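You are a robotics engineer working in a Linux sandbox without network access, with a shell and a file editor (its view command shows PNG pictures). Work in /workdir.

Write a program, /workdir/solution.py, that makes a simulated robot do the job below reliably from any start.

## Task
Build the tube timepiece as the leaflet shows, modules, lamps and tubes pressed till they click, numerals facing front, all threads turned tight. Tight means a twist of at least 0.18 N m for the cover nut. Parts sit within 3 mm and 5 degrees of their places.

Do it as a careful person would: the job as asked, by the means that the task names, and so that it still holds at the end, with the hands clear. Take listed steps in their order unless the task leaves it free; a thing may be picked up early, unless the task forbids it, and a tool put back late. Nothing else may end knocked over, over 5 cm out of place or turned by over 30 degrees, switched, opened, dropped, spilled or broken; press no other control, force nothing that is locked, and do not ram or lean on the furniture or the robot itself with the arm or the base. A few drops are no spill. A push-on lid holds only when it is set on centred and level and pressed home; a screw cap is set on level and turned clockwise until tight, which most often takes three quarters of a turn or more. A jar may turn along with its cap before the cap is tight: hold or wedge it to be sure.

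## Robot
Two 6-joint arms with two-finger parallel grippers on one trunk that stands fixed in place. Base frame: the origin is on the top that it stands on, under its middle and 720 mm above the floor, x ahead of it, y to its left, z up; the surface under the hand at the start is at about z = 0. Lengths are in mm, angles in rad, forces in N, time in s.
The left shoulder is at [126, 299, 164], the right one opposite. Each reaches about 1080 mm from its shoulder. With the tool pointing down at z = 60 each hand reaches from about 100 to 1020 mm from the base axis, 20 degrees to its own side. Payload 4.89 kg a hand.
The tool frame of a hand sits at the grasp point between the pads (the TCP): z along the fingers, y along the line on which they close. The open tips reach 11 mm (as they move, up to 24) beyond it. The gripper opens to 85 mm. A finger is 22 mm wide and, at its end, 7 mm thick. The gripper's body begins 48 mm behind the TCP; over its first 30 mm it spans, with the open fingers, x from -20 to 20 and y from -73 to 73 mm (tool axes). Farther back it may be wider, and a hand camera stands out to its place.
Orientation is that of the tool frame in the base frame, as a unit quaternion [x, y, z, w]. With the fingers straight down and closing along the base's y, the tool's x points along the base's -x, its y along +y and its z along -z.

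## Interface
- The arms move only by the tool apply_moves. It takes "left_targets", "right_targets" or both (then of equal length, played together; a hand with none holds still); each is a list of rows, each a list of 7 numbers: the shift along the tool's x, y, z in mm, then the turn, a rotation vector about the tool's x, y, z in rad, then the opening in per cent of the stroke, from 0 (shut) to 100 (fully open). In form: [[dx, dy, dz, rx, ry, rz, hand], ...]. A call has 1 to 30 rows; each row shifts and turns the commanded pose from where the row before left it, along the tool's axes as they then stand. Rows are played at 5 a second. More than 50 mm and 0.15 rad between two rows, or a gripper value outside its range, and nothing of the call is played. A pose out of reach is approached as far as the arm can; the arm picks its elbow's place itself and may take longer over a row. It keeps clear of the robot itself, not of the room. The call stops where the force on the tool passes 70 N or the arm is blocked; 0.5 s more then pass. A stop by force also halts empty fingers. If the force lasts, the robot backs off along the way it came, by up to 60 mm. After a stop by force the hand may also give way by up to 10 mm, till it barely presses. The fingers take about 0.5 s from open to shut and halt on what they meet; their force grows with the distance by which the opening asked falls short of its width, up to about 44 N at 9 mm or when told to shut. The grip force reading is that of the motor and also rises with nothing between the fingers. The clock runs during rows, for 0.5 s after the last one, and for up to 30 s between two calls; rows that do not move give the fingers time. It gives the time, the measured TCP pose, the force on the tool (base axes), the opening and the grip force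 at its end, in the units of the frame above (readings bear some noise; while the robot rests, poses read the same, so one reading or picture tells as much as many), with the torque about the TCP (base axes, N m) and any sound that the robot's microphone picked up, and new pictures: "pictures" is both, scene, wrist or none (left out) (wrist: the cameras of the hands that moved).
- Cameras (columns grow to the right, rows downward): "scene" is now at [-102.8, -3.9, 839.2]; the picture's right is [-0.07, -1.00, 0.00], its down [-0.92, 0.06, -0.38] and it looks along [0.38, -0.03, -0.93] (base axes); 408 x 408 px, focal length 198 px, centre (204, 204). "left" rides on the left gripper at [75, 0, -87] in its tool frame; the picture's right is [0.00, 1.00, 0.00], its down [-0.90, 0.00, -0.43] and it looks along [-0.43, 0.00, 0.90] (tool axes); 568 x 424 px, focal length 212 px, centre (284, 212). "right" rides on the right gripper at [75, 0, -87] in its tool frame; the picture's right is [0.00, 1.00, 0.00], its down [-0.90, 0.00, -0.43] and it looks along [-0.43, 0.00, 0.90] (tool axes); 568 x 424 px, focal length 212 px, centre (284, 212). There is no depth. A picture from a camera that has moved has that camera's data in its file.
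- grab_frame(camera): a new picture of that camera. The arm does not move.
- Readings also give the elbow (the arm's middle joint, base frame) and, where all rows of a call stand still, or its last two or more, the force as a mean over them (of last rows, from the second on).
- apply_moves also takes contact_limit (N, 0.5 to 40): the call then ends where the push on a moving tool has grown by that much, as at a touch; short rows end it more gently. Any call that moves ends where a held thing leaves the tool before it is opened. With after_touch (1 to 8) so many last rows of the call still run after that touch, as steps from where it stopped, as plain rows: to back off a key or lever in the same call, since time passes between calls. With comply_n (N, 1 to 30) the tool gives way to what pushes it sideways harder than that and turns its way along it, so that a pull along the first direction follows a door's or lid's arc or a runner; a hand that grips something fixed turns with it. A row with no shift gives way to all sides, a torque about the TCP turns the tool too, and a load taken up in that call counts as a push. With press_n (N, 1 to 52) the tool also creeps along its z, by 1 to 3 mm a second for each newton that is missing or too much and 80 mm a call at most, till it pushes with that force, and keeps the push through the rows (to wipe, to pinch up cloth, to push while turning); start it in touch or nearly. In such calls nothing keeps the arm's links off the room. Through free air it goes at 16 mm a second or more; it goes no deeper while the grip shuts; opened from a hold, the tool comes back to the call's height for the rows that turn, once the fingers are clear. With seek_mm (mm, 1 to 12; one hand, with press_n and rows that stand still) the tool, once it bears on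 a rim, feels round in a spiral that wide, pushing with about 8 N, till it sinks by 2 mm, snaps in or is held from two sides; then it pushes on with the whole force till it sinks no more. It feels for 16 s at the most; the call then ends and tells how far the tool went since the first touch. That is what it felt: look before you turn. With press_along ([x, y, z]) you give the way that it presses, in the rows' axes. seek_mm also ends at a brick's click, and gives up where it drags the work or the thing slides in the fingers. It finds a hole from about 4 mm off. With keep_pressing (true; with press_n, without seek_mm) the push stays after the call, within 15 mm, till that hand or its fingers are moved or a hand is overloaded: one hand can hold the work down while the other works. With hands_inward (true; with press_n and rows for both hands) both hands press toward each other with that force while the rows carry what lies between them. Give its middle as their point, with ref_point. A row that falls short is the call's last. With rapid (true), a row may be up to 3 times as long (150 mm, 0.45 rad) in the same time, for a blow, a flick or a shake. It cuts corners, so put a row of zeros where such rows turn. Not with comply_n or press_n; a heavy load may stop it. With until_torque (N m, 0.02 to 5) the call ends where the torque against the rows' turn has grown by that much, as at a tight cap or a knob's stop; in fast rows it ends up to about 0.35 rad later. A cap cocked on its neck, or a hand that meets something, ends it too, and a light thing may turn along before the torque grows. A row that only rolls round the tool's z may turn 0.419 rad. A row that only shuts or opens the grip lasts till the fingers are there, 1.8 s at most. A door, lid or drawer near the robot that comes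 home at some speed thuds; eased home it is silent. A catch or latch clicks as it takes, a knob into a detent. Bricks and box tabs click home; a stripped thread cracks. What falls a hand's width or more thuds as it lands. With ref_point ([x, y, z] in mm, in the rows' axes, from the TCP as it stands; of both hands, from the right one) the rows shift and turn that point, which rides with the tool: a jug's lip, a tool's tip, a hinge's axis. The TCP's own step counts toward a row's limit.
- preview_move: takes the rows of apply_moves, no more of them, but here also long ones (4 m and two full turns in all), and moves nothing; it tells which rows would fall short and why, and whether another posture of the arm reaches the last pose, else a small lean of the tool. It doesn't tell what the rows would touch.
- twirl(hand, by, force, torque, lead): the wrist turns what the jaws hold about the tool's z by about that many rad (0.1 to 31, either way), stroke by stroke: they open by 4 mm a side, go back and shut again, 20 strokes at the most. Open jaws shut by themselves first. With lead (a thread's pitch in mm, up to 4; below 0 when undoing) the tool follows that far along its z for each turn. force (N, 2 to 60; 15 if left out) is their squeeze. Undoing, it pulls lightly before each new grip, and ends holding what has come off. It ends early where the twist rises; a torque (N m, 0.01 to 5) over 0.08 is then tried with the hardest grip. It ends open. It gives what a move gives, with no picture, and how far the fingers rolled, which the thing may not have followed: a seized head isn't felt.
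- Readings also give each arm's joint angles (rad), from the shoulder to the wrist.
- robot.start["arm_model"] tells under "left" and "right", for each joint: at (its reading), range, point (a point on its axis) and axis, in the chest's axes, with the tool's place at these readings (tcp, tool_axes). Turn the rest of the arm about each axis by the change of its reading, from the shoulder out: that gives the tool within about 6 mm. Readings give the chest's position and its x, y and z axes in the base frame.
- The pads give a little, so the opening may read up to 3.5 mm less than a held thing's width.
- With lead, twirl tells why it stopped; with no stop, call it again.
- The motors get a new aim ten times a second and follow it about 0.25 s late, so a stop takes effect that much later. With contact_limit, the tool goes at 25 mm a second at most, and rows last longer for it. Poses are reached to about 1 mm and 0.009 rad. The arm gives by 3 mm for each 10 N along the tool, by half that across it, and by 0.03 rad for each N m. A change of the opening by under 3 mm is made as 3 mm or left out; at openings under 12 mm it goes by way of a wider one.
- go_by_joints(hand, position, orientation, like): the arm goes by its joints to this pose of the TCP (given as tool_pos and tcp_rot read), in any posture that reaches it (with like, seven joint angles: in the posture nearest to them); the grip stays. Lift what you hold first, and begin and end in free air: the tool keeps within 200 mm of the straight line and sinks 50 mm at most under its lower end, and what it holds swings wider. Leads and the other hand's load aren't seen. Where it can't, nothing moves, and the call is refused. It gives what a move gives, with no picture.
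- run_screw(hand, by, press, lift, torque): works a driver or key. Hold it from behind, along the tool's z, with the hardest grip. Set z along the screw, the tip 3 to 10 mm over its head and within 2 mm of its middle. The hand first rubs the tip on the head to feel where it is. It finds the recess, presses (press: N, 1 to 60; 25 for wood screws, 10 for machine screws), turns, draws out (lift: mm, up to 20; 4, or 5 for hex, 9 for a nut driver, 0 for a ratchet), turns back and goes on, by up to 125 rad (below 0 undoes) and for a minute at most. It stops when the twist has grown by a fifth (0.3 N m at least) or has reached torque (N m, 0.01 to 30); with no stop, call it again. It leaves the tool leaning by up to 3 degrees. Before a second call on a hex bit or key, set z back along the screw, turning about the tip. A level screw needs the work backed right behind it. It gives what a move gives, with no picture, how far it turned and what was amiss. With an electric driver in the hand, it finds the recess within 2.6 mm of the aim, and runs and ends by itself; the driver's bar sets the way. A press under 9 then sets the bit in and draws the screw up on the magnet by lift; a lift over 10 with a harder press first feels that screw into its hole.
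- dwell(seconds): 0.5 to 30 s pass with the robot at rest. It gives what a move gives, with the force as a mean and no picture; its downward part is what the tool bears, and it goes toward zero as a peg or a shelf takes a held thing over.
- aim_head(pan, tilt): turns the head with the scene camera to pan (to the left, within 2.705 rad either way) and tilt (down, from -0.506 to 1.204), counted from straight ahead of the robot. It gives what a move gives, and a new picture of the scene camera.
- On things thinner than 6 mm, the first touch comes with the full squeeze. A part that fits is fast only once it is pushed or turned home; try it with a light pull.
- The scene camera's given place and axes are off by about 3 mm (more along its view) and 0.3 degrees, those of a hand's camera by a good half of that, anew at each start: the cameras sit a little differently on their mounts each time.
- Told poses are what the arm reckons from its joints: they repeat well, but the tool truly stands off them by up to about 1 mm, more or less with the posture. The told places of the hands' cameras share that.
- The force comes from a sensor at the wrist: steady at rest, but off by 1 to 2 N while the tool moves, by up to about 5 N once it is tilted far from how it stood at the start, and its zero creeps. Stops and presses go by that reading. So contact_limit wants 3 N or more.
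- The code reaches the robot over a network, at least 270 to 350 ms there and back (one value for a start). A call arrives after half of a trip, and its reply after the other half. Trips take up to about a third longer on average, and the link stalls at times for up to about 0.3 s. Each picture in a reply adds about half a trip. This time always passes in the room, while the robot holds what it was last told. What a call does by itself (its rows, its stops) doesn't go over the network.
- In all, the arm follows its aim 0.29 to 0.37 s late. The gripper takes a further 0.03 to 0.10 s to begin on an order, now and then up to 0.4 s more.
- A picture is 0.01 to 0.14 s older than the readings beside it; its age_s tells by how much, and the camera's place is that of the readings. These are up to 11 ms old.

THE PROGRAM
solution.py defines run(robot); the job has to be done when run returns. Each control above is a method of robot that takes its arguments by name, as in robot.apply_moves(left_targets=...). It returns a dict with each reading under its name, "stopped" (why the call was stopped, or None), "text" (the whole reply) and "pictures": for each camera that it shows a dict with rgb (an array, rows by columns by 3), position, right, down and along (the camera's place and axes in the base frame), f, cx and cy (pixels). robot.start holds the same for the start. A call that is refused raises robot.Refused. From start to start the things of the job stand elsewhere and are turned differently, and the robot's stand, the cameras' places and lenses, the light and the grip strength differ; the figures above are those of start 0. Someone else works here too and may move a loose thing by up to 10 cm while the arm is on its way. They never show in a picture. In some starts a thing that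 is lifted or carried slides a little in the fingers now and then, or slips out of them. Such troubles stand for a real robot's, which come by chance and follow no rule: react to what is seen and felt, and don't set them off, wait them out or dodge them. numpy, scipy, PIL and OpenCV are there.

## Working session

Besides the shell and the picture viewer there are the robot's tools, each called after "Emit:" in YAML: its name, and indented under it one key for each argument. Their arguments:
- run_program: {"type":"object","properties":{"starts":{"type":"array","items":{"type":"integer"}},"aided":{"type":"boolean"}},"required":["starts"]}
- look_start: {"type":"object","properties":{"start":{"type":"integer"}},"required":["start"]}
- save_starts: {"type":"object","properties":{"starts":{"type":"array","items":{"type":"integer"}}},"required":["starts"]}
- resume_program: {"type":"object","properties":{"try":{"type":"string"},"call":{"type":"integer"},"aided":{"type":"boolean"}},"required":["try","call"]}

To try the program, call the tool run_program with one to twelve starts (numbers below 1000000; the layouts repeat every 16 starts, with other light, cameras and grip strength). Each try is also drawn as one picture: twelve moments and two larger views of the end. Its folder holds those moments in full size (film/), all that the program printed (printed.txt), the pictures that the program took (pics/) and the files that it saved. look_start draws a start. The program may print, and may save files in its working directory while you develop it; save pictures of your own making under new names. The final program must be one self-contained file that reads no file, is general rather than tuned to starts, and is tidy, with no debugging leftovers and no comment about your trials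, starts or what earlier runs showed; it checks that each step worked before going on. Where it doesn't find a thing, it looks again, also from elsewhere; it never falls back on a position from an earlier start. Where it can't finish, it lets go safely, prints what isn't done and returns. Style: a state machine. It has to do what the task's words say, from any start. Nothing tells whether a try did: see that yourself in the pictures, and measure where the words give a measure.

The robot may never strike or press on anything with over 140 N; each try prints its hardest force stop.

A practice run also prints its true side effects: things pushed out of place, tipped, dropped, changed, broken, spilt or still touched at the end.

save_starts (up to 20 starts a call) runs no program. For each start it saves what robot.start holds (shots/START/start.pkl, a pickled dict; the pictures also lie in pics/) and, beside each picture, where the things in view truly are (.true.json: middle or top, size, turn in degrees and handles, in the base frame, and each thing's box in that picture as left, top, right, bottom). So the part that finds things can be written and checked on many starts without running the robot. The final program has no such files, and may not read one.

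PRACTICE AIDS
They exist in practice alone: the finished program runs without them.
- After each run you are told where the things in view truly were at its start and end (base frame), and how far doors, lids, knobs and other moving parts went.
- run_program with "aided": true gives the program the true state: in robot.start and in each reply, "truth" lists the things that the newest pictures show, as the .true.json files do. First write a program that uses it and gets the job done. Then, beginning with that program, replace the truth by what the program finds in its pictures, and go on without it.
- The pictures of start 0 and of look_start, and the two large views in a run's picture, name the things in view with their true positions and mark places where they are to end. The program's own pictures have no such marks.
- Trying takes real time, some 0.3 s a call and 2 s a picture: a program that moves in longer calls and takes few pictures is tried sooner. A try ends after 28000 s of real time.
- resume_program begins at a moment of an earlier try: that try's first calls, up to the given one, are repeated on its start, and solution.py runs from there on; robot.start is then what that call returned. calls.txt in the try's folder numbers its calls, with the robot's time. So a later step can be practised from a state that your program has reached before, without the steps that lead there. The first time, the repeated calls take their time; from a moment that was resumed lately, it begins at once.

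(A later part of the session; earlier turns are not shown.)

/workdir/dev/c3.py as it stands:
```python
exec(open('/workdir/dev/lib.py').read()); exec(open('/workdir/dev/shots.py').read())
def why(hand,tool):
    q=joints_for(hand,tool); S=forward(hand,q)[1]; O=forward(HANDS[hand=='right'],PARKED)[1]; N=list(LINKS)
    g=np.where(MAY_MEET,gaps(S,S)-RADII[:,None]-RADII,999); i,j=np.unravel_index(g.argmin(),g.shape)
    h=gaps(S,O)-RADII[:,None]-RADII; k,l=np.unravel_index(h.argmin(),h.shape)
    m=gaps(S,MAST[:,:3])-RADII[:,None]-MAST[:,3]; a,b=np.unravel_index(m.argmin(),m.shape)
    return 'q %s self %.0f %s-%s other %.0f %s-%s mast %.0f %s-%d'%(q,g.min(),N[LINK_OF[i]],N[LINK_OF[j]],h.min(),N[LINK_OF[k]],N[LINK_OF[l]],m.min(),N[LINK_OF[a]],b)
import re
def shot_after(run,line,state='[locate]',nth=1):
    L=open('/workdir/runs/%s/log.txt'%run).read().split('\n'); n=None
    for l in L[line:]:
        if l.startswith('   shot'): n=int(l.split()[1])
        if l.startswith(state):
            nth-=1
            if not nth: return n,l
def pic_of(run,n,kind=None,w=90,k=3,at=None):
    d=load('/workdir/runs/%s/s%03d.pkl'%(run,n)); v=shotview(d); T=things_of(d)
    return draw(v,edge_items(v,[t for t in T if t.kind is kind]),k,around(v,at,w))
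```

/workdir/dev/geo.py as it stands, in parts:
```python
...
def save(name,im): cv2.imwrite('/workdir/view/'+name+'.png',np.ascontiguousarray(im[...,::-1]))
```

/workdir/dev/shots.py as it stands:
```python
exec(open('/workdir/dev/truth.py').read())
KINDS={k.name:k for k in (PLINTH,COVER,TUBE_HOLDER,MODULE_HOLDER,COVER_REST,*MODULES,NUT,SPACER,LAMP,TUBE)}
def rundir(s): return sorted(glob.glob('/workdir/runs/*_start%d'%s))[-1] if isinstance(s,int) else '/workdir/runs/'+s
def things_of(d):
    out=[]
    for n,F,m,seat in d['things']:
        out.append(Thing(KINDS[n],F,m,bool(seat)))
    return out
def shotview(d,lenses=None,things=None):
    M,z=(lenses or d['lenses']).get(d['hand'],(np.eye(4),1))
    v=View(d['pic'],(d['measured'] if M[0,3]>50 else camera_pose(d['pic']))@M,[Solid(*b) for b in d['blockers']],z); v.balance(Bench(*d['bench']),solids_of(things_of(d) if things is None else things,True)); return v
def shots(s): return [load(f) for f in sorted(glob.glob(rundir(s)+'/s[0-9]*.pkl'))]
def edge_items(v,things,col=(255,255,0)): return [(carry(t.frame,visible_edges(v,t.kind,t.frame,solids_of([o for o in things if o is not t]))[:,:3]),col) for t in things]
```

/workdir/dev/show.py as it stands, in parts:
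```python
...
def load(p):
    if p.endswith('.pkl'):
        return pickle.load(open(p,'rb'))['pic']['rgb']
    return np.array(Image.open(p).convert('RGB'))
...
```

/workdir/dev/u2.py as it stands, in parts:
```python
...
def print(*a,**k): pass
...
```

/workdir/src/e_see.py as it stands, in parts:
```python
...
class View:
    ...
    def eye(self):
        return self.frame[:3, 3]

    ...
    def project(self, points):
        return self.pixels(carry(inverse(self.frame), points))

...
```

```bash
cd /workdir && cat dev/c7.py | head -60; cat dev/mont.py; ls dev | tr '\n' ' '
```

```text
exec(open('/workdir/dev/c3.py').read())
import time, pickle
_src=open('/workdir/dev/x_dbg.py').read()
class Spy: pass
exec(_src[_src.index('_KINDS='):_src.index('def _trace')])
def states(run):
    f=open('/workdir/runs/%s/states.pkl'%run,'rb'); out=[]
    try:
        while True: out.append(pickle.load(f))
    except EOFError: return out
def builder(run,call,name=None):
    s=next(s for s in states(run) if s[0]>=call and (name is None or s[1]==name))
    b=_revive(s[2],{},None); return b
import sys,glob
from PIL import Image, ImageDraw
import numpy as np
d='/workdir/runs/'+sys.argv[1]; ns=sys.argv[2].split(','); box=eval(sys.argv[3]) if len(sys.argv)>3 else (0,0,568,424); cols=int(sys.argv[4]) if len(sys.argv)>4 else 4
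W=1600//cols; H=W*(box[3]-box[1])//(box[2]-box[0])
M=Image.new('RGB',(W*cols,H*((len(ns)+cols-1)//cols)))
for i,n in enumerate(ns):
    f=[f for f in glob.glob(d+'/pics/%03d_*.png'%int(n)) if 'scene' not in f][0]
    a=(np.asarray(Image.open(f).convert('RGB').crop(box))/255.)**0.7*255
    im=Image.fromarray(a.astype('uint8')).resize((W,H),Image.LANCZOS); ImageDraw.Draw(im).text((4,4),n,fill=(255,255,0)); M.paste(im,(W*(i%cols),H*(i//cols)))
M.save('/workdir/view/a.png')
base.py c1.py c2.py c3.py c4.py c5.py c6.py c7.py d1.py d2.py ds.py dsum.py e1.py e10.py e11.py e12.py e13.py e14.py e15.py e16.py e17.py e18.py e19.py e2.py e20.py e21.py e22.py e23.py e3.py e30.py e31.py e32.py e4.py e5.py e6.py e7.py e8.py e9.py ed.py endview.py f1.py g1.py g2.py g3.py g4.py g5.py geo.py gfit.py h1.py h2.py h3.py h4.py h5.py hb.pkl hb.py hb2.py hb3.py hb4.py k1.py kin0.py layouts.py lib.py m1.py mont.py ms.py oldprims.py p1.py p2.py p3.py p4.py p5.py prevfit.py r.py r2.py rs.py s1.py shots.py show.py t1.py t10.py t11.py t12.py t13.py t14.py t15.py t16.py t17.py t18.py t19.py t2.py t20.py t21.py t22.py t23.py t24.py t25.py t26.py t27.py t3.py t4.py t5.py t6.py t7.py t8.py t9.py tl.py truth.py u1.py u2.out u2.py u2_old.out u2b.out u3.py u4.py u5.py u6.py u7.py u8.py v1.py v10.pkl v10.py v11.pkl v11.py v12.py v13.py v2.py v3.py v4.py v4_0.pkl v4_1.pkl v5.py v6.py v7.py v8.py v9.py vs.py x_awk.py x_body.py x_cdrop.py x_dbg.py x_drop.py x_e1.py x_ph.py x_pop.py x_rig.py x_sets.py x_snap.py x_stop.py 
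```

```bash
cd /workdir && grep -n -v -E "TRUE|load |host |shot |miss |peck |lag |off " runs/071_start13/log.txt | sed -n '/1463.3/,$p' | cut -c1-150 | head -150
```

```text
444:[read_tube] t 1463.3 call 681 cpu 2.2 tube [389.44 320.24   7.  ] y156 t0 m0.00
445:[plan] t 1463.3 call 681 cpu 0.2 left seat 11 cost 2 lean 0/0 open 31
447:      hover 0.855921961269763 [0.12 0.1  0.  ] 0.0
448:      weight 0.3
449:[take] t 1479.3 call 692 cpu 0.0 
513:      ! apply_moves 764 None ['pop']
515:      ! apply_moves 766 None ['snap']
606:      ! apply_moves 873 None ['pop']
608:      ! apply_moves 874 None ['snap']
624:align: the tube does not go in
625:[recover] t 1843.6 call 892 cpu 0.0 
629:[review] t 1848.5 call 896 cpu 0.7 
634:align: the tube does not go in
635:[recover] t 1855.8 call 901 cpu 0.0 
639:[review] t 1860.9 call 905 cpu 0.7 
640:[plan_anew] t 1860.9 call 905 cpu 0.0 left seat None cost 2 lean 1/0 open 31
661:[review] t 1896.9 call 928 cpu 0.5 
695:[review] t 1957.2 call 966 cpu 0.5 
742:[review] t 2039.9 call 1019 cpu 0.6 
798:[review] t 2141.8 call 1084 cpu 0.5 
819:[review] t 2178.1 call 1107 cpu 0.5 
836:[review] t 2209.9 call 1127 cpu 0.5 
893:align: the tube does not go in
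894:[recover] t 2313.8 call 1193 cpu 0.0 
898:[review] t 2319.3 call 1197 cpu 0.5 
903:align: the tube does not go in
904:[recover] t 2334.2 call 1203 cpu 0.0 
905:[lay_aside] t 2355.2 call 1211 cpu 0.3 
907:      tube [236.  22.  11.] 0.00(z9 t90 y165) 0.00(z37 t90 y165) 0.20(z42 t90 y166) 0.25(z46 t90 y172)
908:      tube [ 336. -232.   11.] 0.00(z23 t90 y-15)
909:      tube [ 389. -329.   11.] 0.00(z9 t90 y-150)
910:      tube [  19. -230.   11.] 0.00(z9 t90 y-75)
912:      tube [-11. 131.  11.] 0.00(z9 t90 y180)
913:      tube [199.  11.  11.] 0.00(z9 t90 y0)
914:      tube [170.  48.  11.] 0.00(z9 t90 y75)
915:      tube [170. 133.  11.] 0.00(z9 t90 y105) 0.00(z37 t90 y105) 0.00(z42 t90 y105) 0.00(z46 t90 y105)
917:      tube [ 244. -107.   11.] 0.74(z9 t90 y-139)
918:      tube [112. -27.  11.] 0.00(z9 t90 y30)
919:      tube [240.  94.  11.] 0.00(z9 t90 y0)
920:      tube [264. 109.  11.] 0.00(z9 t90 y-45)
921:[search] t 2375.1 call 1223 cpu 1.9 
924:      tube [ 244. -108.   11.] 0.46(z9 t90 y48)
925:      again 0.78
926:[locate] t 2387.7 call 1231 cpu 0.7 tube [ 237.12 -100.44    9.3 ] y48 t90 m0.46
927:[plan] t 2387.7 call 1231 cpu 0.0 left seat None cost 2 lean 90/0 open 31
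928:[plan_detour] t 2387.7 call 1231 cpu 12.9 left seat None cost 120 lean 36/54 open 31
930:      hover 0.5359659119258018 [-0.19  0.09  0.  ] 0.10942004439920985
931:[take] t 2413.8 call 1240 cpu 0.0 
932:take: the fingers did not close on the tube
933:[recover] t 2419.9 call 1243 cpu 0.0 
936:[review] t 2426.9 call 1247 cpu 0.7 
939:      tube [ 236. -101.   11.] 0.82(z9 t90 y-132)
940:      again 0.49
941:[locate] t 2440.6 call 1255 cpu 0.7 tube [ 253.19 -115.33    9.3 ] y-132 t90 m0.82
942:[plan] t 2440.6 call 1255 cpu 0.0 left seat None cost 120 lean 36/54 open 31
943:[plan_detour] t 2440.6 call 1255 cpu 14.6 left seat None cost 124 lean 28/62 open 31
945:      hover 0.6793444724296276 [0.33 0.1  0.  ] 0.05487755225611644
946:      weight 0.7
947:[take] t 2474.4 call 1266 cpu 0.0 
956:      ! apply_moves 1276 None ['pop']
958:      ! apply_moves 1277 None ['snap']
971:      ! apply_moves 1290 stopped in row 8 (left hand): the arm was blocked (forearm on something outside); the commanded pose is now the measured 
973:[locate] t 2525.7 call 1294 cpu 0.0 tube [396.65 220.16   7.32] y124 t0 m0.82
975:      mark 0.02 at 177
977:      mark 0.00 at 144
979:      mark 0.03 at 312
981:      mark 0.05 at 246
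983:the tube is no longer where it was
984:[read_tube] t 2564.6 call 1314 cpu 3.0 tube [394.43 224.96   7.  ] y124 t0 m0.82
985:[locate] t 2564.6 call 1314 cpu 0.0 tube [393.69 269.12   7.  ] y93 t0 m0.00
987:      mark 0.25 at 285
988:[read_tube] t 2569.9 call 1318 cpu 0.8 tube [393.17 270.65   7.  ] y-75 t0 m0.00
989:[plan] t 2569.9 call 1318 cpu 0.2 left seat 11 cost 2 lean 0/0 open 31
991:      hover 0.8556387193424824 [ 0.14 -0.08  0.  ] 1.7075472925031877e-06
992:      weight 0.9
993:[take] t 2585.5 call 1329 cpu 0.0 
1004:      ! apply_moves 1339 stopped in row 9 (left hand): the torque grew by the amount asked; the commanded pose is now the measured one []
1005:      ! apply_moves 1340 stopped in row 21 (left hand): the torque grew by the amount asked; the commanded pose is now the measured one []
1006:      ends [  8.4 -13.9] [] 75 17.6 17.6
1007:      ! apply_moves 1343 None ['snap']
1008:      press 18 [-3.3  4.8 17.1] ['snap']
1009:[check] t 2625.4 call 1348 cpu 0.0 
1011:      tube [205. 206.  11.] 0.00(z9 t90 y30)
1012:      tube [267. 259.  11.] 0.25(z9 t90 y74)
1013:      tube [253. 232.  11.] 0.00(z9 t90 y120) 0.25(z38 t90 y79) 0.26(z43 t90 y103) 0.24(z46 t90 y87)
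1014:      tube [192. 137.  11.] 0.00(z9 t90 y30)
1015:      tube [181.  62.  11.] 0.00(z38 t90 y-120) 0.00(z9 t90 y-120) 0.00(z43 t90 y-120) 0.00(z46 t90 y-60)
1016:      tube [392. 224.  11.] 0.00(z9 t90 y45) 0.00(z24 t90 y45)
1017:      tube [378.  14.  11.] 0.00(z9 t90 y180)
1018:      tube [ 344. -165.   11.] 0.00(z9 t90 y-165) 0.00(z23 t90 y-165)
1020:      tube [273. 191.  11.] 0.00(z9 t90 y165) 0.23(z38 t90 y164)
1021:      tube [293. 230.  11.] 0.00(z9 t90 y-30)
1022:      tube [335. 368.  11.] 0.00(z9 t90 y120) 0.00(z24 t90 y120)
1023:      tube [302. 487.  11.] 0.00(z9 t90 y-15)
1025:      tube [235. 254.  11.] 0.00(z9 t90 y120) 0.29(z38 t90 y90) 0.25(z43 t90 y104)
1026:      tube [262. 258.  11.] 0.00(z9 t90 y-30)
1027:      tube [255. 158.  11.] 0.00(z9 t90 y-150) 0.27(z38 t90 y-147)
1028:      tube [346. 217.  11.] 0.00(z9 t90 y30) 0.00(z24 t90 y30)
1029:      tube [406. 381.  11.] 0.53(z9 t90 y119) 0.55(z24 t90 y119)
1030:      tube [421.  21.  11.] 0.00(z9 t90 y-150)
1031:[search] t 2648.1 call 1360 cpu 5.3 
1032:[locate] t 2648.1 call 1360 cpu 0.0 tube [395.8  226.62   7.32] y94 t0 m0.69
1034:the tube is no longer where it was
1035:      mark 0.00 at 93
1037:      mark 0.00 at 93
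1039:      mark 0.01 at 351
1041:      mark 0.00 at 93
1043:      mark 0.02 at 309
1045:      mark 0.00 at 93
1046:[read_tube] t 2697.3 call 1384 cpu 3.1 tube [396.1  228.49   7.  ] y94 t0 m0.69
1047:[plan_turn] t 2697.3 call 1384 cpu 0.1 left seat None cost 0 lean 0/0 open 31
1049:      hover 0.5896142904517994 [-4.44  0.4   0.  ] 0.0
1050:      weight 0.4
1051:[take] t 2712.9 call 1395 cpu 0.0 
1248:align: the tube does not go in
1249:[recover] t 3092.2 call 1629 cpu 0.0 
1253:[review] t 3097.2 call 1633 cpu 0.4 
1258:align: the tube does not go in
1259:[recover] t 3107.7 call 1639 cpu 0.0 
1263:[review] t 3112.5 call 1643 cpu 0.4 
1268:align: the tube does not go in
1269:[recover] t 3123.0 call 1649 cpu 0.0 
1273:[review] t 3128.0 call 1653 cpu 0.4 
1278:align: the tube does not go in
1279:[recover] t 3138.5 call 1659 cpu 0.0 
1280:[lay_aside] t 3154.2 call 1666 cpu 0.1 
1282:      tube [237.  32.  11.] 0.00(z9 t90 y165) 0.00(z38 t90 y165) 0.33(z43 t90 y163)
1283:      tube [ 328. -351.   11.] 0.00(z9 t90 y-165) 0.00(z23 t90 y-165)
1284:      tube [  -6. -167.   11.] 0.00(z9 t90 y-90)
1286:      tube [229. -21.  11.] 0.00(z9 t90 y-120)
1287:      tube [205.  10.  11.] 0.00(z9 t90 y0)
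1288:      tube [198. 143.  11.] 0.00(z9 t90 y150) 0.37(z38 t90 y150) 0.28(z43 t90 y151) 0.33(z46 t90 y148)
1289:      tube [159. 572.  11.] 0.00(z9 t90 y0)
1291:      tube [105.  -3.  11.] 0.00(z9 t90 y150)
1292:      tube [245.  99.  11.] 0.00(z9 t90 y0)
1293:      tube [267. 115.  11.] 0.00(z9 t90 y-120)
1295:      tube [67. 53. 11.] 0.52(z9 t90 y82)
1296:      tube [226. 134.  11.] 0.00(z9 t90 y-45) 0.29(z43 t90 y-37) 0.25(z46 t90 y-37) 0.35(z38 t90 y-38)
1297:      tube [213.  72.  11.] 0.00(z9 t90 y165) 0.21(z46 t90 y178) 0.00(z38 t90 y150) 0.30(z43 t90 y166)
1298:      tube [262. 133.  11.] 0.39(z38 t90 y-48) 0.21(z54 t90 y-46) 0.28(z43 t90 y-47) 0.33(z46 t90 y-54)
1299:      tube [261. 112.  11.] 0.00(z9 t90 y-75) 0.33(z46 t90 y-54) 0.32(z43 t90 y-58) 0.00(z38 t90 y-60) 0.32(z54 t90 y-53)
1300:      tube [217.  -1.  11.] 0.00(z9 t90 y180)
1301:      tube [371. -36.  11.] 0.00(z9 t90 y-75)
1302:      tube [ 183. -371.   11.] 0.00(z9 t90 y0)
1303:      tube [ 309. -222.   11.] 0.32(z9 t90 y-21)
1304:      tube [ 335. -238.   11.] 0.28(z9 t90 y-28) 0.29(z23 t90 y-20)
1305:[search] t 3182.9 call 1682 cpu 3.5 
1308:      again 0.06
1309:[locate] t 3198.2 call 1690 cpu 0.7 tube [37.02 30.67  9.3 ] y82 t90 m0.52
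1311:      tube [198. 109.  11.] 0.00(z38 t90 y45) 0.00(z43 t90 y45) 0.00(z46 t90 y45)
```

```bash
cd /workdir && cat dev/c3.py | head -50; cat dev/x_dbg.py | head -90
```

```text
exec(open('/workdir/dev/lib.py').read()); exec(open('/workdir/dev/shots.py').read())
def why(hand,tool):
    q=joints_for(hand,tool); S=forward(hand,q)[1]; O=forward(HANDS[hand=='right'],PARKED)[1]; N=list(LINKS)
    g=np.where(MAY_MEET,gaps(S,S)-RADII[:,None]-RADII,999); i,j=np.unravel_index(g.argmin(),g.shape)
    h=gaps(S,O)-RADII[:,None]-RADII; k,l=np.unravel_index(h.argmin(),h.shape)
    m=gaps(S,MAST[:,:3])-RADII[:,None]-MAST[:,3]; a,b=np.unravel_index(m.argmin(),m.shape)
    return 'q %s self %.0f %s-%s other %.0f %s-%s mast %.0f %s-%d'%(q,g.min(),N[LINK_OF[i]],N[LINK_OF[j]],h.min(),N[LINK_OF[k]],N[LINK_OF[l]],m.min(),N[LINK_OF[a]],b)
import re
def shot_after(run,line,state='[locate]',nth=1):
    L=open('/workdir/runs/%s/log.txt'%run).read().split('\n'); n=None
    for l in L[line:]:
        if l.startswith('   shot'): n=int(l.split()[1])
        if l.startswith(state):
            nth-=1
            if not nth: return n,l
def pic_of(run,n,kind=None,w=90,k=3,at=None):
    d=load('/workdir/runs/%s/s%03d.pkl'%(run,n)); v=shotview(d); T=things_of(d)
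    return draw(v,edge_items(v,[t for t in T if t.kind is kind]),k,around(v,at,w))


import pickle, time, traceback
np.set_printoptions(precision=2, suppress=True, linewidth=200)
import builtins
_log=open('log.txt','w')
def print(*a,**k): builtins.print(*a,file=_log,flush=True)
def pack(solids): return [(s.frame,s.half,s.radius) for s in solids]
_shoot=Cell.shoot; _count=[0]; _last=[None]
def shoot(self):
    shot=_shoot(self); a=self.arm; c=self.chart
    pickle.dump(dict(hand=shot.hand,pic=shot.picture,blockers=pack(shot.blockers),aim=a.aim,measured=a.measured,truth=_truth[0],gap=a.gap,lenses=self.lenses,taken=_builder[0].taken,pinch=_builder[0].grasp and _builder[0].grasp.pinch.point,bench=(c.bench.far,c.bench.left),things=[(t.kind.name,t.frame,t.merit,t.seated) for t in c.things],load=c.load and c.things.index(c.load),held=c.held,t=a.reply['time_s']),open('s%03d.pkl'%_count[0],'wb'))
    print('   shot',_count[0],shot.hand,'t',a.reply['time_s'],a.aim[:3,3],'yaw %.0f lean %.0f'%(yaw_of(a.aim@DOWN),lean_of(a.aim@DOWN)),flush=True); _count[0]+=1
    if _truth[0] and c.load:
        F=a.measured@_builder[0].taken; mid=carry(F,c.load.kind.middle); name=_names[c.load.kind]
        T=sorted([t for t in _truth[0] if t['name']==name],key=lambda t:np.linalg.norm(t['centre']-mid))
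        if T: t=T[0]; print('      TRUE',name,'off(tool)',((t['centre']-mid)@a.measured[:3,:3]).round(1),'dyaw %.0f'%wrap(t['yaw']-yaw_of(F)),'tilt %s/%.0f'%(t['tilt'],lean_of(F)))
        else: print('      TRUE none')
    return shot
Cell.shoot=shoot
_states=open('states.pkl','wb'); _raw=open('raw.pkl','wb')
_KINDS={k.name:k for k in list(globals().values()) if isinstance(k,Kind)}
def _plain(o,memo):
    if isinstance(o,Kind): return ('#kind',o.name)
    if isinstance(o,Spy): return ('#robot',)
    if type(o).__name__ in ('Builder','Cell','Arm','Chart','Bench','Thing','Grasp','Pinch'):
        if id(o) in memo: return ('#ref',id(o))
        memo[id(o)]=1
        return ('#obj',id(o),type(o).__name__,{k:_plain(v,memo) for k,v in vars(o).items()})
    if isinstance(o,dict): return {k:_plain(v,memo) for k,v in o.items() if k not in('pictures','truth','text','arm_model')}
    if isinstance(o,(list,tuple)): return type(o)(_plain(v,memo) for v in o)
    return o
def _revive(o,memo,robot):
    if isinstance(o,tuple) and o and isinstance(o[0],str) and o[0][0]=='#':
        if o[0]=='#kind': return _KINDS[o[1]]
        if o[0]=='#robot': return robot
        if o[0]=='#ref': return memo[o[1]]
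        r=memo[o[1]]=object.__new__(globals()[o[2]]); r.__dict__.update({k:_revive(v,memo,robot) for k,v in o[3].items()}); return r
    if isinstance(o,dict): return {k:_revive(v,memo,robot) for k,v in o.items()}
    if isinstance(o,(list,tuple)): return type(o)(_revive(v,memo,robot) for v in o)
    return o
def _trace(name):
    f=getattr(Builder,name)
    def g(self):
        t0=time.process_time()
        pickle.dump((_calls[0],name,_plain(self,{})),_states); _states.flush()
        if 'STOP' in globals() and STOP(self,name): print('STOP'); self.open=[]; return None
        try: return f(self)
        finally:
            th=self.thing; x=''
            if name in('survey',): x='; '.join('%s %s y%.0f t%.0f m%.2f'%(t.kind.name[:8],t.frame[:3,3].round(),yaw_of(t.frame),lean_of(t.frame),t.merit) for t in self.chart.things)
            if name in('locate','read_tube'): x='%s %s y%.0f t%.0f m%.2f'%(th.kind.name,th.frame[:3,3],yaw_of(th.frame),lean_of(th.frame),th.merit)
            if name[:4]=='plan' and self.grasp and self.open: G=self.grasp; x='%s seat %s cost %.0f lean %.0f/%.0f open %.0f'%(G.hand,self.seat,G.cost,lean_of(th.frame@inverse(G.held)@DOWN),lean_of(self.place@inverse(G.held)@DOWN),G.opening)
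            if name not in('choose','bring','align','set_in','release','press_home','fetch','face_front'): print('['+name+']','t',self.arm.reply['time_s'],'call',_calls[0],'cpu %.1f'%(time.process_time()-t0),x)
    g.__name__=name; setattr(Builder,name,g)
for _n in 'prepare survey plan_drag drag choose search locate read_tube plan plan_detour plan_turn plan_rough plan_anew fetch slide take back_out bring align press_board set_down set_in press_home face_front screw release check mend recover review lay_aside stand_up'.split(): _trace(_n)
_calls=[0]; _truth=[None]; _builder=[None]
_names={SUPPLY:'supply module',CONTROLLER:'controller module',TIMEKEEPER:'timekeeper module',SPACER:'cover spacer',COVER:'clock cover',NUT:'cover nut',LAMP:'dot lamp',TUBE:'digit tube'}
class Spy:
    def __init__(s,r): s.r=r; s.start=r.start; s.Refused=r.Refused
    def __getattr__(s,n):
        def f(**k):
            _calls[0]+=1
            try: rep=getattr(s.r,n)(**k); t=rep['text']
            except s.Refused as e:
                pickle.dump((_calls[0],n,k,{'text':'REFUSED %s'%e}),_raw); print('      ! REFUSED',n,_calls[0],e); raise
            pickle.dump((_calls[0],n,k,{a:b for a,b in rep.items() if a not in('pictures','truth')}),_raw); _raw.flush()
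            if n!='preview_move' and (rep.get('stopped') and 'force on the tool changed' not in rep['stopped'] or 'heard' in t): print('      !',n,_calls[0],rep.get('stopped'),re.findall(r'heard: (.*)',t))
            if k.get('pictures') and rep.get('truth'): _truth[0]=rep['truth']['things'] if isinstance(rep['truth'],dict) and 'things' in rep['truth'] else rep['truth']
            return rep
        return f
def run(robot):
    if 'SNAP' not in globals(): _builder[0]=Builder(Spy(robot))
    try:
        if 'SNAP' in globals():
            call,name,plain=pickle.loads(__import__('base64').b64decode(SNAP)); b=_builder[0]=_revive(plain,{},Spy(robot)); _calls[0]=call
            if 'patch' in globals(): name=patch(b) or name
            b.prepare,first=(lambda: (b.__dict__.pop('prepare'),getattr(b,name))[1]),None
        _builder[0].run()
    except Exception: print(traceback.format_exc()[-2500:]); builtins.print(traceback.format_exc()[-200:])
```

```bash
cd /workdir && cat src/f_kit.py; cat src/i_chart.py
```

```text
# ---------------------------------------------------------------- the kit

@dataclass
class Pinch:
    """Where the fingers may take a part: a point, the way they close, the width, and how low they may reach.

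    One that is not firm serves only to set the part down elsewhere. A rough one takes it however it comes.
    To let go, the fingers open by the play.
    """
    point: tuple
    azimuth: float
    width: float
    floor: float
    cost: float = 0.0
    firm: bool = True
    elevation: float = 0.0
    rough: bool = False
    play: float = 9.0

    @property
    def release(self):
        return self.width + self.play


@dataclass(eq=False)
class Kind:
    """The shape of a thing. Its origin is at the middle of its foot, its front is toward -y.

    It is found by its key colour. Period is the turn after which it looks the same, 0 if it is round.
    Tips are the turns about x at which it can lie, and entry is how far above its seat it meets the socket.
    """
    name: str
    key: str
    solids: list
    holes: tuple = ()
    period: int = 360
    tips: tuple = (0,)
    pinches: tuple = ()
    entry: float = 0.0
    glass: tuple = ()

    def edges(self, eye):
        return np.vstack([silhouette(solid, eye) for solid in self.solids if solid.edged]
                         + [hole for hole in self.holes if eye[2] > hole[0, 2]])

    def at(self, frame):
        return [solid.moved(frame) for solid in self.solids]

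    @cached_property
    def corners(self):
        return np.vstack([solid.corners() for solid in (*self.solids, *self.glass)])

    @cached_property
    def points(self):
        return np.vstack([solid.points() for solid in (*self.solids, *self.glass)])

    @cached_property
    def middle(self):
        return (self.corners.min(0) + self.corners.max(0)) / 2

    @cached_property
    def keynote(self):
        """The middle of the part of it that has the key colour."""
        return next(solid for solid in self.solids if solid.colour == self.key).frame[:3, 3]

    @cached_property
    def radius(self):
        return np.linalg.norm(self.corners - self.middle, axis=1).max()

    def lying(self, tip):
        """Its pose when it lies so on level ground, with its middle over the origin."""
        frame = turn(X, tip) @ pose(-self.middle)
        return shifted(frame, -carry(frame, self.corners)[:, 2].min() * Z)


def module(name, colour, length, plug, components, pinches):
    solids = [block(0, 0, plug, 6, 0, 7, 'black'), block(0, 0, length, 24, 7, 8.6, colour),
              block(2.8 - length / 2, -9.2, 5.6, 5.6, 8.6, 8.65, 'white', edged=False), *components]
    corner = segment((-length / 2, -4, 8.6), (8 - length / 2, -12, 8.6), X + Y, 'white')
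    by_ends = Pinch((0, 0, 7.8), 0, length, -99, 30, firm=False)
    return Kind(name, colour, solids, (corner,), tips=(0, 35, -35, 113, -113, 180), pinches=(*pinches, by_ends),
                entry=7)


def all_round(width, length, *levels):
    """Pinches of a round part: from every side at some heights, each with its floor, and end to end.

    Only those at the first height are firm.
    """
    return (*[Pinch((0, 0, height), azimuth, width, floor, 10 * index, index == 0)
              for index, (height, floor) in enumerate(levels) for azimuth in range(0, 180, 15)],
            *[Pinch((x, 0, length / 2), -90, length, -99, 150 + abs(x), False, 90) for x in (0, 7, -7)])


def on_facets(pinches):
    """The pinches of a twelve-sided part. Those on its ridges cost more, as it may roll off them."""
    return tuple(replace(pinch, cost=pinch.cost + 20 * (pinch.azimuth % 30 == 0)) for pinch in pinches)


BOARD, ROW, BACK, HOLDER_TOP, SUNK = 27.6, -19.0, 24.0, 14.0, 7.0
TUBE_PLACES, LAMP_PLACES, STUD_PLACES = (-88, -62, -13, 13, 62, 88), (-37.5, 37.5), (-120, 120)
MODULE_PLACES = ((-75, 'red', 54.5, 39.4), (0, 'blue', 48.6, 31.4), (70, 'purple', 40.5, 23.4))
COVER_BORES = (*[(x, 11) for x in TUBE_PLACES], *[(x, 6.8) for x in LAMP_PLACES], *[(x, 3.6) for x in STUD_PLACES])

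PLINTH = Kind('plinth', 'green', [
    block(0, 0, 272, 90, 0, 26, 'wood', edged=False), block(0, 0, 262, 80, 26, BOARD, 'green'),
    *[block(x, BACK, pad, 28.5, BOARD, BOARD + 0.1, colour) for x, colour, pad, _ in MODULE_PLACES],
    *[block(x, BACK, socket, 11.4, BOARD, 35.6, 'dark') for x, _, _, socket in MODULE_PLACES],
    *[cylinder(x, ROW, 11, BOARD, 36.6, 'white') for x in TUBE_PLACES],
    *[cylinder(x, ROW, 7, BOARD, 36.2, 'white') for x in LAMP_PLACES],
    *[cylinder(x, ROW, 3, BOARD, 51.6, edged=False) for x in STUD_PLACES]],
    (*[circle(x, ROW, 36.6, 3.9, 'black', 90, 140) for x in TUBE_PLACES],
     *[circle(x, ROW, 36.2, 2.5, 'black') for x in LAMP_PLACES]),
    pinches=(Pinch((0, BACK, 33), 90, 11.4, BOARD + 1),))
SUPPLY = module('supply module', 'red', 50, 33,
                [block(12, 0, 16, 16, 8.6, 17, 'metal'), cylinder(-8, 2, 5, 8.6, 18.6, 'metal')],
                (Pinch((3.5, 1, 14.5), 0, 33, 9.6), Pinch((7, 0, 14.5), 90, 16, 9.6, 35)))
CONTROLLER = module('controller module', 'blue', 44, 25,
                    [block(8, 0, 20, 16, 8.6, 16.5, 'metal'), block(-10, 2, 8, 8, 8.6, 9.6, 'dark')],
                    (Pinch((8, 0, 15), 0, 20, 10.4), Pinch((4, 0, 14.5), 90, 16, 9.6, 15)))
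TIMEKEEPER = module('timekeeper module', 'purple', 36, 17, [cylinder(5, 0, 9.6, 8.6, 16.7, 'metal')],
                    tuple(Pinch((5, 0, 14.5), azimuth, 19.4, 9.6, cost)
                          for azimuth, cost in ((0, 0), (90, 5), (45, 10), (135, 10))))
SPACER = Kind('spacer', 'brass', [cylinder(0, 0, 6.6, 0, 11.4, 'brass')],
              period=0, tips=(0, 90), pinches=all_round(13.4, 11.8, (7, 2), (9.5, -7)), entry=23)
COVER = Kind('cover', 'dark', [block(0, 0, 262, 38, 0, 4, 'dark', bores=COVER_BORES)],
             tuple(circle(x, 0, z, radius, 'any') for x, radius in COVER_BORES for z in (0, 4)), period=180,
             pinches=tuple(Pinch((x, 0, z), 90, 38, floor, abs(x) + cost, abs(x) < 30, play=5)
                           for z, floor, cost in ((2, -7, 0), (2, -1.5, 35), (4.3, -0.3, 55))
                           for x in range(-125, 126, 25)), entry=12)
NUT = Kind('nut', 'cream', [cylinder(0, 0, 7, 0, 4.5, 'brass'), cylinder(0, 0, 12.6, 4.5, 14.6, 'cream')],
           (circle(0, 0, 14.6, 3.1, 'black'),), period=0, tips=(0, 90, 180),
           pinches=all_round(25.8, 14.6, (9.5, 2.5), (9.5, -7)), entry=8.6)
LAMP = Kind('lamp', 'orange', [cylinder(0, 0, 2, 0, 7, edged=False), cylinder(0, 0, 6, 7, 28.8, 'white'),
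                               cylinder(0, 0, 2.7, 28.8, 40.5, 'orange')],
            period=0, tips=(90,), pinches=all_round(12.1, 42.5, (23, 16), (24, 8.5), (24, 6)), entry=7)
TUBE = Kind('tube', 'black', [
    cylinder(0, 0, 3.5, 0, 7, edged=False), cylinder(0, 0, 9.3, 7, 15, 'black'),
    cylinder(0, 0, 6.5, 15, 47.6, 'black', edged=False), cylinder(0, 0, 7.25, 47.6, 48, 'mica')],
    period=0, tips=(90,), pinches=on_facets(all_round(18, 64, (46, 36.5), (38, 15))), entry=7.2,
    glass=(cylinder(0, 0, 9.1, 15, 64),))
TUBE_HOLDER = Kind('tube holder', 'grey', [block(0, 0, 190, 88, 0, HOLDER_TOP, 'grey')],
                   tuple(circle(x, y, HOLDER_TOP, radius, 'black') for y in (-26, 26)
                         for x, radius in ((-75, 5.9), (-25, 5.9), (25, 5.9), (75, 3.25))))
MODULE_HOLDER = Kind('module holder', 'grey', [block(0, 0, 215, 36, 0, HOLDER_TOP, 'grey')], period=180)
COVER_REST = Kind('cover rest', 'brass', [block(0, 0, 184, 14, 0, 6, 'brass'),
                                          *[block(x, 0, 14, 50, 0, 12, 'brass') for x in (-85, 85)]], period=180)
SLOTS = {TUBE: lattice((-75, -25, 25), (-26, 26), [SUNK]), LAMP: lattice([75], (-26, 26), [SUNK]),
         SUPPLY: [(73, 0, SUNK)], CONTROLLER: [(3, 0, SUNK)], TIMEKEEPER: [(-75, 0, SUNK)]}
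FULL_HOLDER = replace(TUBE_HOLDER, solids=TUBE_HOLDER.solids + [solid for slot in SLOTS[TUBE]
                                                                for solid in TUBE.at(pose(slot))])
HOLDER_HOLES = replace(TUBE_HOLDER, solids=[replace(solid, edged=False) for solid in TUBE_HOLDER.solids])
MODULES = (SUPPLY, CONTROLLER, TIMEKEEPER)
SNAPPING = (*MODULES, LAMP, TUBE)
TOPS = {PLINTH: (BOARD, 32.5, 36.4), COVER: (4,), TUBE_HOLDER: (HOLDER_TOP,), MODULE_HOLDER: (HOLDER_TOP,)}
REST_TOP = 12.0

SEATS = [*[(kind, upright(x, BACK, 28.6)) for kind, (x, *_) in zip(MODULES, MODULE_PLACES)],
         *[(SPACER, upright(x, ROW, BOARD)) for x in STUD_PLACES], (COVER, upright(0, ROW, 39.6)),
         *[(NUT, upright(x, ROW, 43.6)) for x in STUD_PLACES], *[(LAMP, upright(x, ROW, 29.4)) for x in LAMP_PLACES],
         *[(TUBE, upright(x, ROW, 29.7)) for x in TUBE_PLACES]]
KIT = Counter(kind for kind, _ in SEATS)


@dataclass(eq=False)
class Thing:
    """A thing on the bench. Merit tells how well it fits the pictures; touched, that it may have slid since."""
    kind: Kind
    frame: np.ndarray
    merit: float = 0.0
    seated: bool = False
    touched: bool = False

    @property
    def middle(self):
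        return carry(self.frame, self.kind.middle)

    @property
    def bottom(self):
        return carry(self.frame, self.kind.corners)[:, 2].min()


def solids_of(things, glass=False):
    return [solid.moved(thing.frame) for thing in things for solid in (*thing.kind.solids, *thing.kind.glass * glass)]


class Chart:
    """What is known of the bench and of the things on it."""

    def __init__(self, bench):
        self.bench, self.things, self.floor = bench, [], TALLEST
        self.load = self.held = None

    def all_of(self, kind):
        return [thing for thing in self.things if thing.kind is kind]

    def loose(self, *kinds):
        return [thing for thing in self.apart_from() if thing.kind in kinds and not thing.seated]

    def apart_from(self, *things):
        return [thing for thing in self.things if thing not in things and thing is not self.load]

    @property
    def plinth(self):
        return self.all_of(PLINTH)[0]

    @property
    def load_points(self):
        """Points that fill the part in hand, in the tool's frame; None if the hand is empty."""
        return carry(self.held, self.load.kind.points) if self.load else None

    def searches(self, views, *without):
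        return [Search(view, self.bench, self.apart_from(*without)) for view in views]

    def judge(self, views, thing, free=False):
        return judge(self.searches(views, thing), thing.kind, thing.frame, solids_of(self.apart_from(thing)), free)

    def measure(self, host, view, afresh=False):
        """Brings the plinth or the holder, with all that sits on it, to where a view shows it, if it shows well.

        Afresh it is looked for all over the view. Else the holder goes by its holes, as shadows blur its outline.
        """
        solids = solids_of([thing for thing in self.things if thing is not host], glass=True)
        frame = upright(*host.frame[:2, 3], 0, yaw_of(host.frame))
        frame, share = (find_again(view, self.bench, host.kind, frame, solids) if afresh
                        else home_in([view], PLINTH if host.kind is PLINTH else HOLDER_HOLES, frame, LEVEL, solids))
        print('      host %.2f'%share,(frame-host.frame)[:3,3],'%.1f'%wrap(yaw_of(frame)-yaw_of(host.frame)),'afresh'*afresh)  #D
        if share > SURE:
            change, host.touched = frame @ inverse(host.frame), False
            for thing in self.things:
                if thing is host or thing.seated and host.kind is PLINTH:
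                    thing.frame = change @ thing.frame

    def free_slots(self, kind, *without):
        """The places in the holder in which no part of this kind is known to stand."""
        slots = [holder.frame @ pose(slot) for holder in self.all_of(TUBE_HOLDER) for slot in SLOTS[kind]]
        parts = [thing for thing in self.apart_from(*without) if thing.kind is kind]
        return [slot for slot in slots if all(distance(slot, part.frame) > 20 for part in parts)]

    def best_of(self, views, kind, frames):
        """The thing that comes of the rough pose that fits best, which is also tried further along its length."""
        searches, solids = self.searches(views), solids_of(self.apart_from())
        best = max((judge(searches, kind, frame, solids) for frame in frames), key=lambda thing: thing.merit)
        others = [judge(searches, kind, best.frame @ pose(x * X), solids) for x in (-26, -13, -5, 5, 13, 26)]
        return max(best, *others, key=lambda thing: thing.merit)

    def rests(self, cover):
        """Whether the cover is on its rest, or touches the bench or something on it without reaching into it."""
        if lean_of(cover.frame) < 1.3 and abs(cover.frame[2, 3] - REST_TOP) < 3:
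            if all(distance(rest.frame, cover.frame) < 60 for rest in self.all_of(COVER_REST)):
                return True
        points = carry(cover.frame, COVER.points)
        return -3.8 < np.minimum(Clutter(solids_of(self.apart_from())).distances(points), points[:, 2]).min() < 6

    def find_cover(self, views):
        """The cover: level on its rest or on the bench, or else aslant on whatever it has fallen on."""
        searches = self.searches(views)
        slabs = [find_slab(searches, COVER, self.bench, level) for level in (REST_TOP, 0)]
        covers = [self.best_of(views, COVER, [slab.frame for slab in slabs])]
        if not self.floor:
            slabs += [find_slab(searches, COVER, self.bench, level) for level in (24, 40)]
            tilts = [turn(Y, pitch) for pitch in (0, 14, -14)] + [turn(X, roll) for roll in (40, -40, 80, -80)]
            best = fit_dark(searches, [slab.frame @ tilt for slab in slabs for tilt in tilts])[0]
            covers += [judge(searches, COVER, frame, solids_of(self.apart_from()), free=True)
                       for frame in fit_dark(searches, [best @ pose(x * X) for x in (0, 13, -13, 26, -26)])[:2]]
        cover = max(covers, key=lambda thing: thing.merit * self.rests(thing))
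        for level in (0, REST_TOP):
            if lean_of(cover.frame) < 1.3 and abs(cover.frame[2, 3] - level) < 3:
                cover.frame = upright(*cover.frame[:2, 3], level, yaw_of(cover.frame))
        print('      cover %.2f'%cover.merit,cover.middle.round(),'y%.0f t%.0f'%(yaw_of(cover.frame),lean_of(cover.frame)))  #D
        return [cover] if cover.merit > 0.52 and self.rests(cover) else []

    def find_tube_holder(self, views):
        """The holder and its tubes. Each place counts as filled until a closer look shows otherwise."""
        rough = find_slab(self.searches(views), TUBE_HOLDER, self.bench).frame
        full = self.best_of(views, FULL_HOLDER, [rough, spun(rough, 180)])
        tubes = [Thing(TUBE, full.frame @ pose(slot)) for slot in SLOTS[TUBE]]
        return [replace(full, kind=TUBE_HOLDER), *tubes] if full.merit > SURE else []

    def find_module_holder(self, views):
        """The holder, from the modules that stand in it, or else from its own colour."""
        holders = [self.judge(views, Thing(MODULE_HOLDER, thing.frame @ inverse(pose(SLOTS[thing.kind][0]))))
                   for thing in self.loose(*MODULES) if abs(thing.frame[2, 3] - SUNK) < 1 and lean_of(thing.frame) < 5]
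        if holders:
            return [max(holders, key=lambda holder: holder.merit)]
        holder = self.best_of(views, MODULE_HOLDER, [find_slab(self.searches(views), MODULE_HOLDER, self.bench).frame])
        return [holder] if holder.merit > 0.55 else []

    def find(self, views, kind, near=None, within_mm=np.inf):
        """Things of a kind that the views show and that are not on the chart.

        Tubes are looked for outside of their holder only near a given place.
        """
        if kind is COVER:
            return self.find_cover(views)
        if kind is TUBE:
            tubes = [self.judge(views, Thing(TUBE, slot)) for slot in self.free_slots(TUBE)]
            tubes = [tube for tube in tubes if tube.merit > SURE]
            if tubes or near is None:
                return tubes
        return find_parts(views, self.bench, self.apart_from(), kind, near, within_mm)

    def revise(self, views):
        """Forgets the loose parts that the views show to be gone, and notes the missing things that they show."""
        for thing in self.loose(*KIT):
            if max(sight_of(view, thing, solids_of(self.apart_from(thing))) for view in views) > 0.5:
                if self.judge(views, thing).merit < FAINT:
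                    print(f'the {thing.kind.name} is no longer where it was')
                    self.things.remove(thing)
        if not self.all_of(TUBE_HOLDER):
            self.things += self.find_tube_holder(views)
        for kind in (COVER, TUBE, *MODULES, NUT, LAMP, SPACER):
            missing = KIT[kind] - len(self.all_of(kind))
            for thing in self.find(views, kind)[:missing] if missing else ():
                self.note(thing)

    def note(self, thing):
        """Puts a part on the chart, and with the cover its rest."""
        self.things.append(thing)
        if thing.kind is COVER and abs(thing.frame[2, 3] - REST_TOP) < 1 and not self.all_of(COVER_REST):
            self.things.append(Thing(COVER_REST, shifted(thing.frame, -REST_TOP * Z)))
```

```bash
cd /workdir && cat > dev/w1.py <<'EOF'
exec(open('/workdir/dev/c7.py').read())
import sys
from PIL import Image
run=sys.argv[1]; out=[]
for n in map(int,sys.argv[2].split(',')):
    d=load('/workdir/runs/%s/s%03d.pkl'%(run,n)); v=shotview(d); T=things_of(d)
    at=np.array(eval(sys.argv[3]),float)
    c=v.project(at).astype(int); w=45
    a=(d['pic']['rgb']/255.)**0.7*255
    im=Image.fromarray(a.astype('uint8')).crop((c[0]-w,c[1]-w,c[0]+w,c[1]+w)).resize((540,540),Image.LANCZOS); out.append(im)
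    print(n,v.eye.round(),[(t['centre'],t['yaw']) for t in (d['truth'] or []) if t['name']=='digit tube' and np.linalg.norm(np.array(t['centre'])[:2]-at[:2])<20])
M=Image.new('RGB',(540*len(out),540))
for i,im in enumerate(out): M.paste(im,(540*i,0))
M.save('/workdir/view/a.png')
EOF
python3 dev/w1.py 071_start13 87,88 "(389.4,320.2,25)"; sed -n 365,374p runs/071_start13/log.txt | cut -c1-150;  sed -n 401,410p runs/071_start13/log.txt | cut -c1-150
```

```text
87 [356. 452. 169.] [([389.0, 321.0, 39.0], -77.0)]
88 [389. 456. 169.] [([389.0, 321.0, 39.0], -77.0)]
[locate] t 1202.6 call 560 cpu 0.0 tube [339.13 316.31   7.  ] y93 t0 m0.00
   shot 71 right t 1214.5 [360. 316. 167.] yaw 180 lean 0
      mark 0.00 at 150
   shot 72 right t 1220.4 [371. 351. 156.] yaw -135 lean 3
      mark 0.00 at 198
   shot 73 right t 1228.8 [375. 252. 143.] yaw 120 lean 15
      mark 0.00 at 96
   shot 74 right t 1238.1 [317. 353. 105.] yaw -60 lean 15
      mark 0.41 at 255
[read_tube] t 1238.1 call 577 cpu 1.9 tube [337.3  317.66   7.  ] y-105 t0 m0.00
[locate] t 1300.6 call 610 cpu 0.0 tube [341.76 266.38   7.  ] y93 t0 m0.00
   shot 79 right t 1306.3 [362. 266. 167.] yaw 180 lean 0
      mark 0.00 at 150
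   shot 80 left t 1331.3 [352. 287. 112.] yaw -120 lean 3
      mark 0.00 at 213
   shot 81 right t 1358.1 [361. 231. 105.] yaw 120 lean 15
      mark 0.00 at 93
   shot 82 right t 1368.5 [320. 303. 105.] yaw -60 lean 15
      mark 0.97 at 234
[read_tube] t 1368.5 call 634 cpu 3.6 tube [340.77 267.47   7.  ] y-126 t0 m0.00
```

View /workdir/view/a.png

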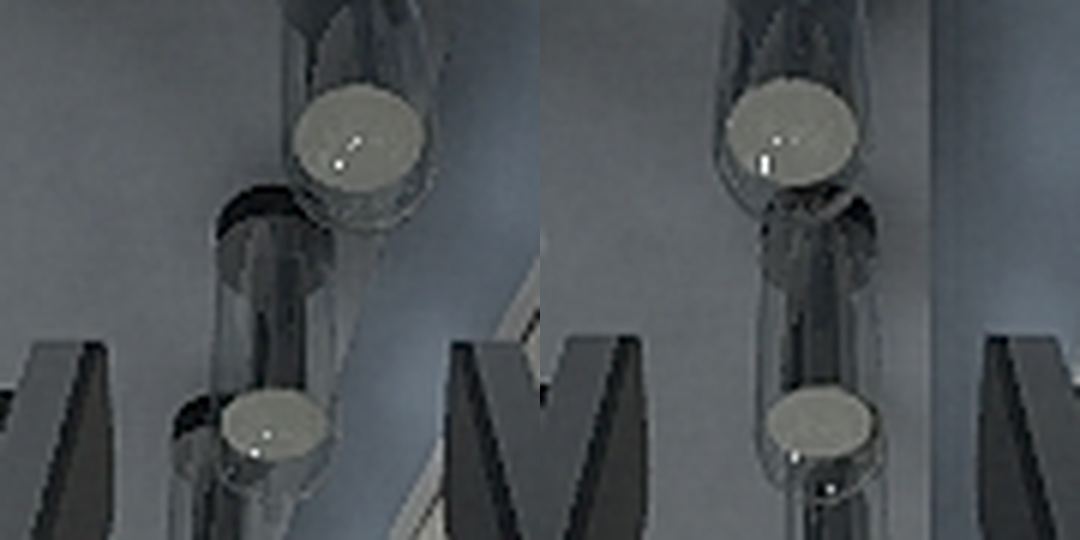

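```bash
cd /workdir && sed -n 634,720p runs/071_start13/log.txt | cut -c1-150
```

```text
align: the tube does not go in
[recover] t 1855.8 call 901 cpu 0.0 
   shot 124 left t 1860.9 [221. 124. 146.] yaw -120 lean 0
      TRUE digit tube off(tool) [-0.8 -0.1  0.8] dyaw 121 tilt 1/1
      host 0.81 [ 0.03  0.47 -0.28] 0.1 afresh
[review] t 1860.9 call 905 cpu 0.7 
[plan_anew] t 1860.9 call 905 cpu 0.0 left seat None cost 2 lean 1/0 open 31
   shot 125 left t 1867.8 [396. 218. 122.] yaw -102 lean 0
      TRUE digit tube off(tool) [-0.4 -0.4  1.2] dyaw 121 tilt 1/0
      load 0.84 0.66 [-0.36  0.04  0.04] [ 0.  -0.1 -0. ] gap 17.2
      host 0.45 [-0.93  1.19  0.27] 0.2 
   shot 126 left t 1873.4 [396. 218.  79.] yaw -102 lean 1
      TRUE digit tube off(tool) [-0.2 -0.4  0.9] dyaw 121 tilt 1/0
      load 0.80 0.65 [-0.04 -0.04  0.05] [-0.  -0.1 -0. ] gap 17.2
      miss 0.21 [221.27 124.54   0.39] 77.72
      peck 0 touch 7.9 height 7.9 [-0.7  0.2  6.1] [] [ 0.26 -0.6 ]
   shot 127 left t 1885.7 [396. 218.  79.] yaw -102 lean 1
      TRUE digit tube off(tool) [-0.  -0.5  1.3] dyaw 121 tilt 1/0
      load 0.80 0.67 [-0.03 -0.03  0.05] [ 0.  -0.1 -0. ] gap 17.2
      miss 0.41 [221.27 124.54   0.39] 77.72
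   shot 128 left t 1890.4 [396. 218. 122.] yaw -102 lean 1
      TRUE digit tube off(tool) [-0.  -0.5  1.1] dyaw 121 tilt 1/0
      load 0.84 0.65 [-0.09 -0.01  0.04] [ 0.  -0.1 -0. ] gap 17.2
      host 0.45 [-0.99  1.12  0.26] 0.2 
   shot 129 left t 1896.9 [366. 293. 127.] yaw -90 lean 0
      TRUE digit tube off(tool) [-0.7  0.   0.9] dyaw 121 tilt 1/1
      host 0.79 [-1.32  1.31 -0.34] 0.5 afresh
[review] t 1896.9 call 928 cpu 0.5 
   shot 130 left t 1904.8 [396. 220. 122.] yaw -101 lean 0
      TRUE digit tube off(tool) [-0.2  0.2  1.2] dyaw 121 tilt 1/1
      load 0.82 0.67 [-0.17  0.01  0.01] [ 0.  -0.1 -0. ] gap 17.2
      host 0.45 [ 0.12 -0.02  0.58] 0.0 
   shot 131 left t 1910.5 [396. 220.  79.] yaw -101 lean 0
      TRUE digit tube off(tool) [-0.1  0.2  0.7] dyaw 121 tilt 1/1
      load 0.82 0.68 [ 0.04 -0.01  0.04] [-0. -0. -0.] gap 17.2
      miss 0.21 [221.27 124.54   0.39] 77.72
      peck 1 touch 7.7 height 7.7 [-1.1  0.5  5.7] [] [-0.18  0.02]
   shot 132 left t 1923.0 [397. 220.  80.] yaw -101 lean 0
      TRUE digit tube off(tool) [0.2 0.  0.8] dyaw 120 tilt 1/1
      load 0.84 0.67 [ 0.01 -0.02  0.05] [-0.  -0.1 -0. ] gap 17.2
      miss 0.13 [221.27 124.54   0.39] 77.72
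   shot 133 left t 1927.9 [396. 220. 122.] yaw -101 lean 0
      TRUE digit tube off(tool) [-0.1  0.4  0.9] dyaw 120 tilt 1/1
      load 0.81 0.65 [-0.03  0.01  0.01] [ 0. -0. -0.] gap 17.2
      host 0.48 [0.11 0.03 0.02] -0.0 
   shot 134 left t 1933.3 [397. 220.  80.] yaw -101 lean 1
      TRUE digit tube off(tool) [0.1 0.2 1.3] dyaw 120 tilt 1/1
      load 0.85 0.66 [ 0.03 -0.03  0.04] [-0. -0.  0.] gap 17.2
      miss 0.28 [221.27 124.54   0.39] 77.72
      peck 2 touch 7.6 height 7.6 [-1.1  0.2  5.9] [] [ 0.65 -0.04]
   shot 135 left t 1946.1 [396. 220.  80.] yaw -101 lean 1
      TRUE digit tube off(tool) [-0.3 -0.2  1. ] dyaw 120 tilt 0/0
      load 0.85 0.68 [ 0.05 -0.02  0.05] [-0.  -0.1  0. ] gap 17.2
      miss 0.14 [221.27 124.54   0.39] 77.72
   shot 136 left t 1950.9 [396. 220. 122.] yaw -101 lean 0
      TRUE digit tube off(tool) [-0.2  0.1  0.7] dyaw 120 tilt 1/1
      load 0.84 0.65 [-0.01 -0.01  0.02] [ 0. -0.  0.] gap 17.2
      host 0.43 [ 0.2  -0.12  0.03] -0.2 
   shot 137 left t 1957.2 [365. 294. 127.] yaw -90 lean 0
      TRUE digit tube off(tool) [-0.8  0.2  0.5] dyaw 121 tilt 1/1
      host 0.81 [-0.34 -0.13 -0.67] -0.0 afresh
[review] t 1957.2 call 966 cpu 0.5 
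   shot 138 left t 1963.9 [395. 220. 122.] yaw -101 lean 1
      TRUE digit tube off(tool) [-0.5  0.3  0.5] dyaw 121 tilt 1/1
      load 0.85 0.66 [-0.02 -0.01  0.03] [ 0. -0.  0.] gap 17.2
      host 0.45 [ 0.48 -0.06  0.72] -0.1 
   shot 139 left t 1969.3 [396. 220.  79.] yaw -101 lean 1
      TRUE digit tube off(tool) [0.3 0.3 0.7] dyaw 121 tilt 0/0
      load 0.80 0.68 [0.02 0.   0.04] [-0. -0. -0.] gap 17.2
      miss 0.36 [221.27 124.54   0.39] 77.72
      peck 3 touch 8.4 height 8.3 [-0.7  0.5  5.9] [] [0.52 1.02]
   shot 140 left t 1982.4 [395. 219. 122.] yaw -101 lean 1
      TRUE digit tube off(tool) [-0.8  0.1  1.1] dyaw 121 tilt 0/0
      load 0.76 0.63 [-0.08  0.03 -0.01] [ 0. -0. -0.] gap 17.2
      host 0.47 [0.04 0.15 0.78] 0.0 
   shot 141 left t 1987.9 [395. 221.  80.] yaw -101 lean 0
      TRUE digit tube off(tool) [-0.4 -0.2  1.4] dyaw 121 tilt 1/1
      load 0.84 0.68 [ 0.1  -0.04  0.04] [-0. -0.  0.] gap 17.2
      miss 0.56 [221.27 124.54   0.39] 77.72
   shot 142 left t 1991.9 [395. 220.  80.] yaw -101 lean 1
      TRUE digit tube off(tool) [-0.5 -0.2  1.4] dyaw 121 tilt 0/0
      load 0.81 0.67 [ 0.1  -0.04  0.04] [-0. -0. -0.] gap 17.2
      miss 0.17 [221.27 124.54   0.39] 77.72
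      peck 4 touch 7.4 height 7.3 [-0.7  0.7  6. ] [] [-0.34  0.97]
   shot 143 left t 2004.7 [395. 220.  80.] yaw -101 lean 1
      TRUE digit tube off(tool) [-0.1 -0.3  1. ] dyaw 121 tilt 1/1
      load 0.87 0.67 [ 0.08 -0.03  0.04] [-0. -0.  0.] gap 17.2
```

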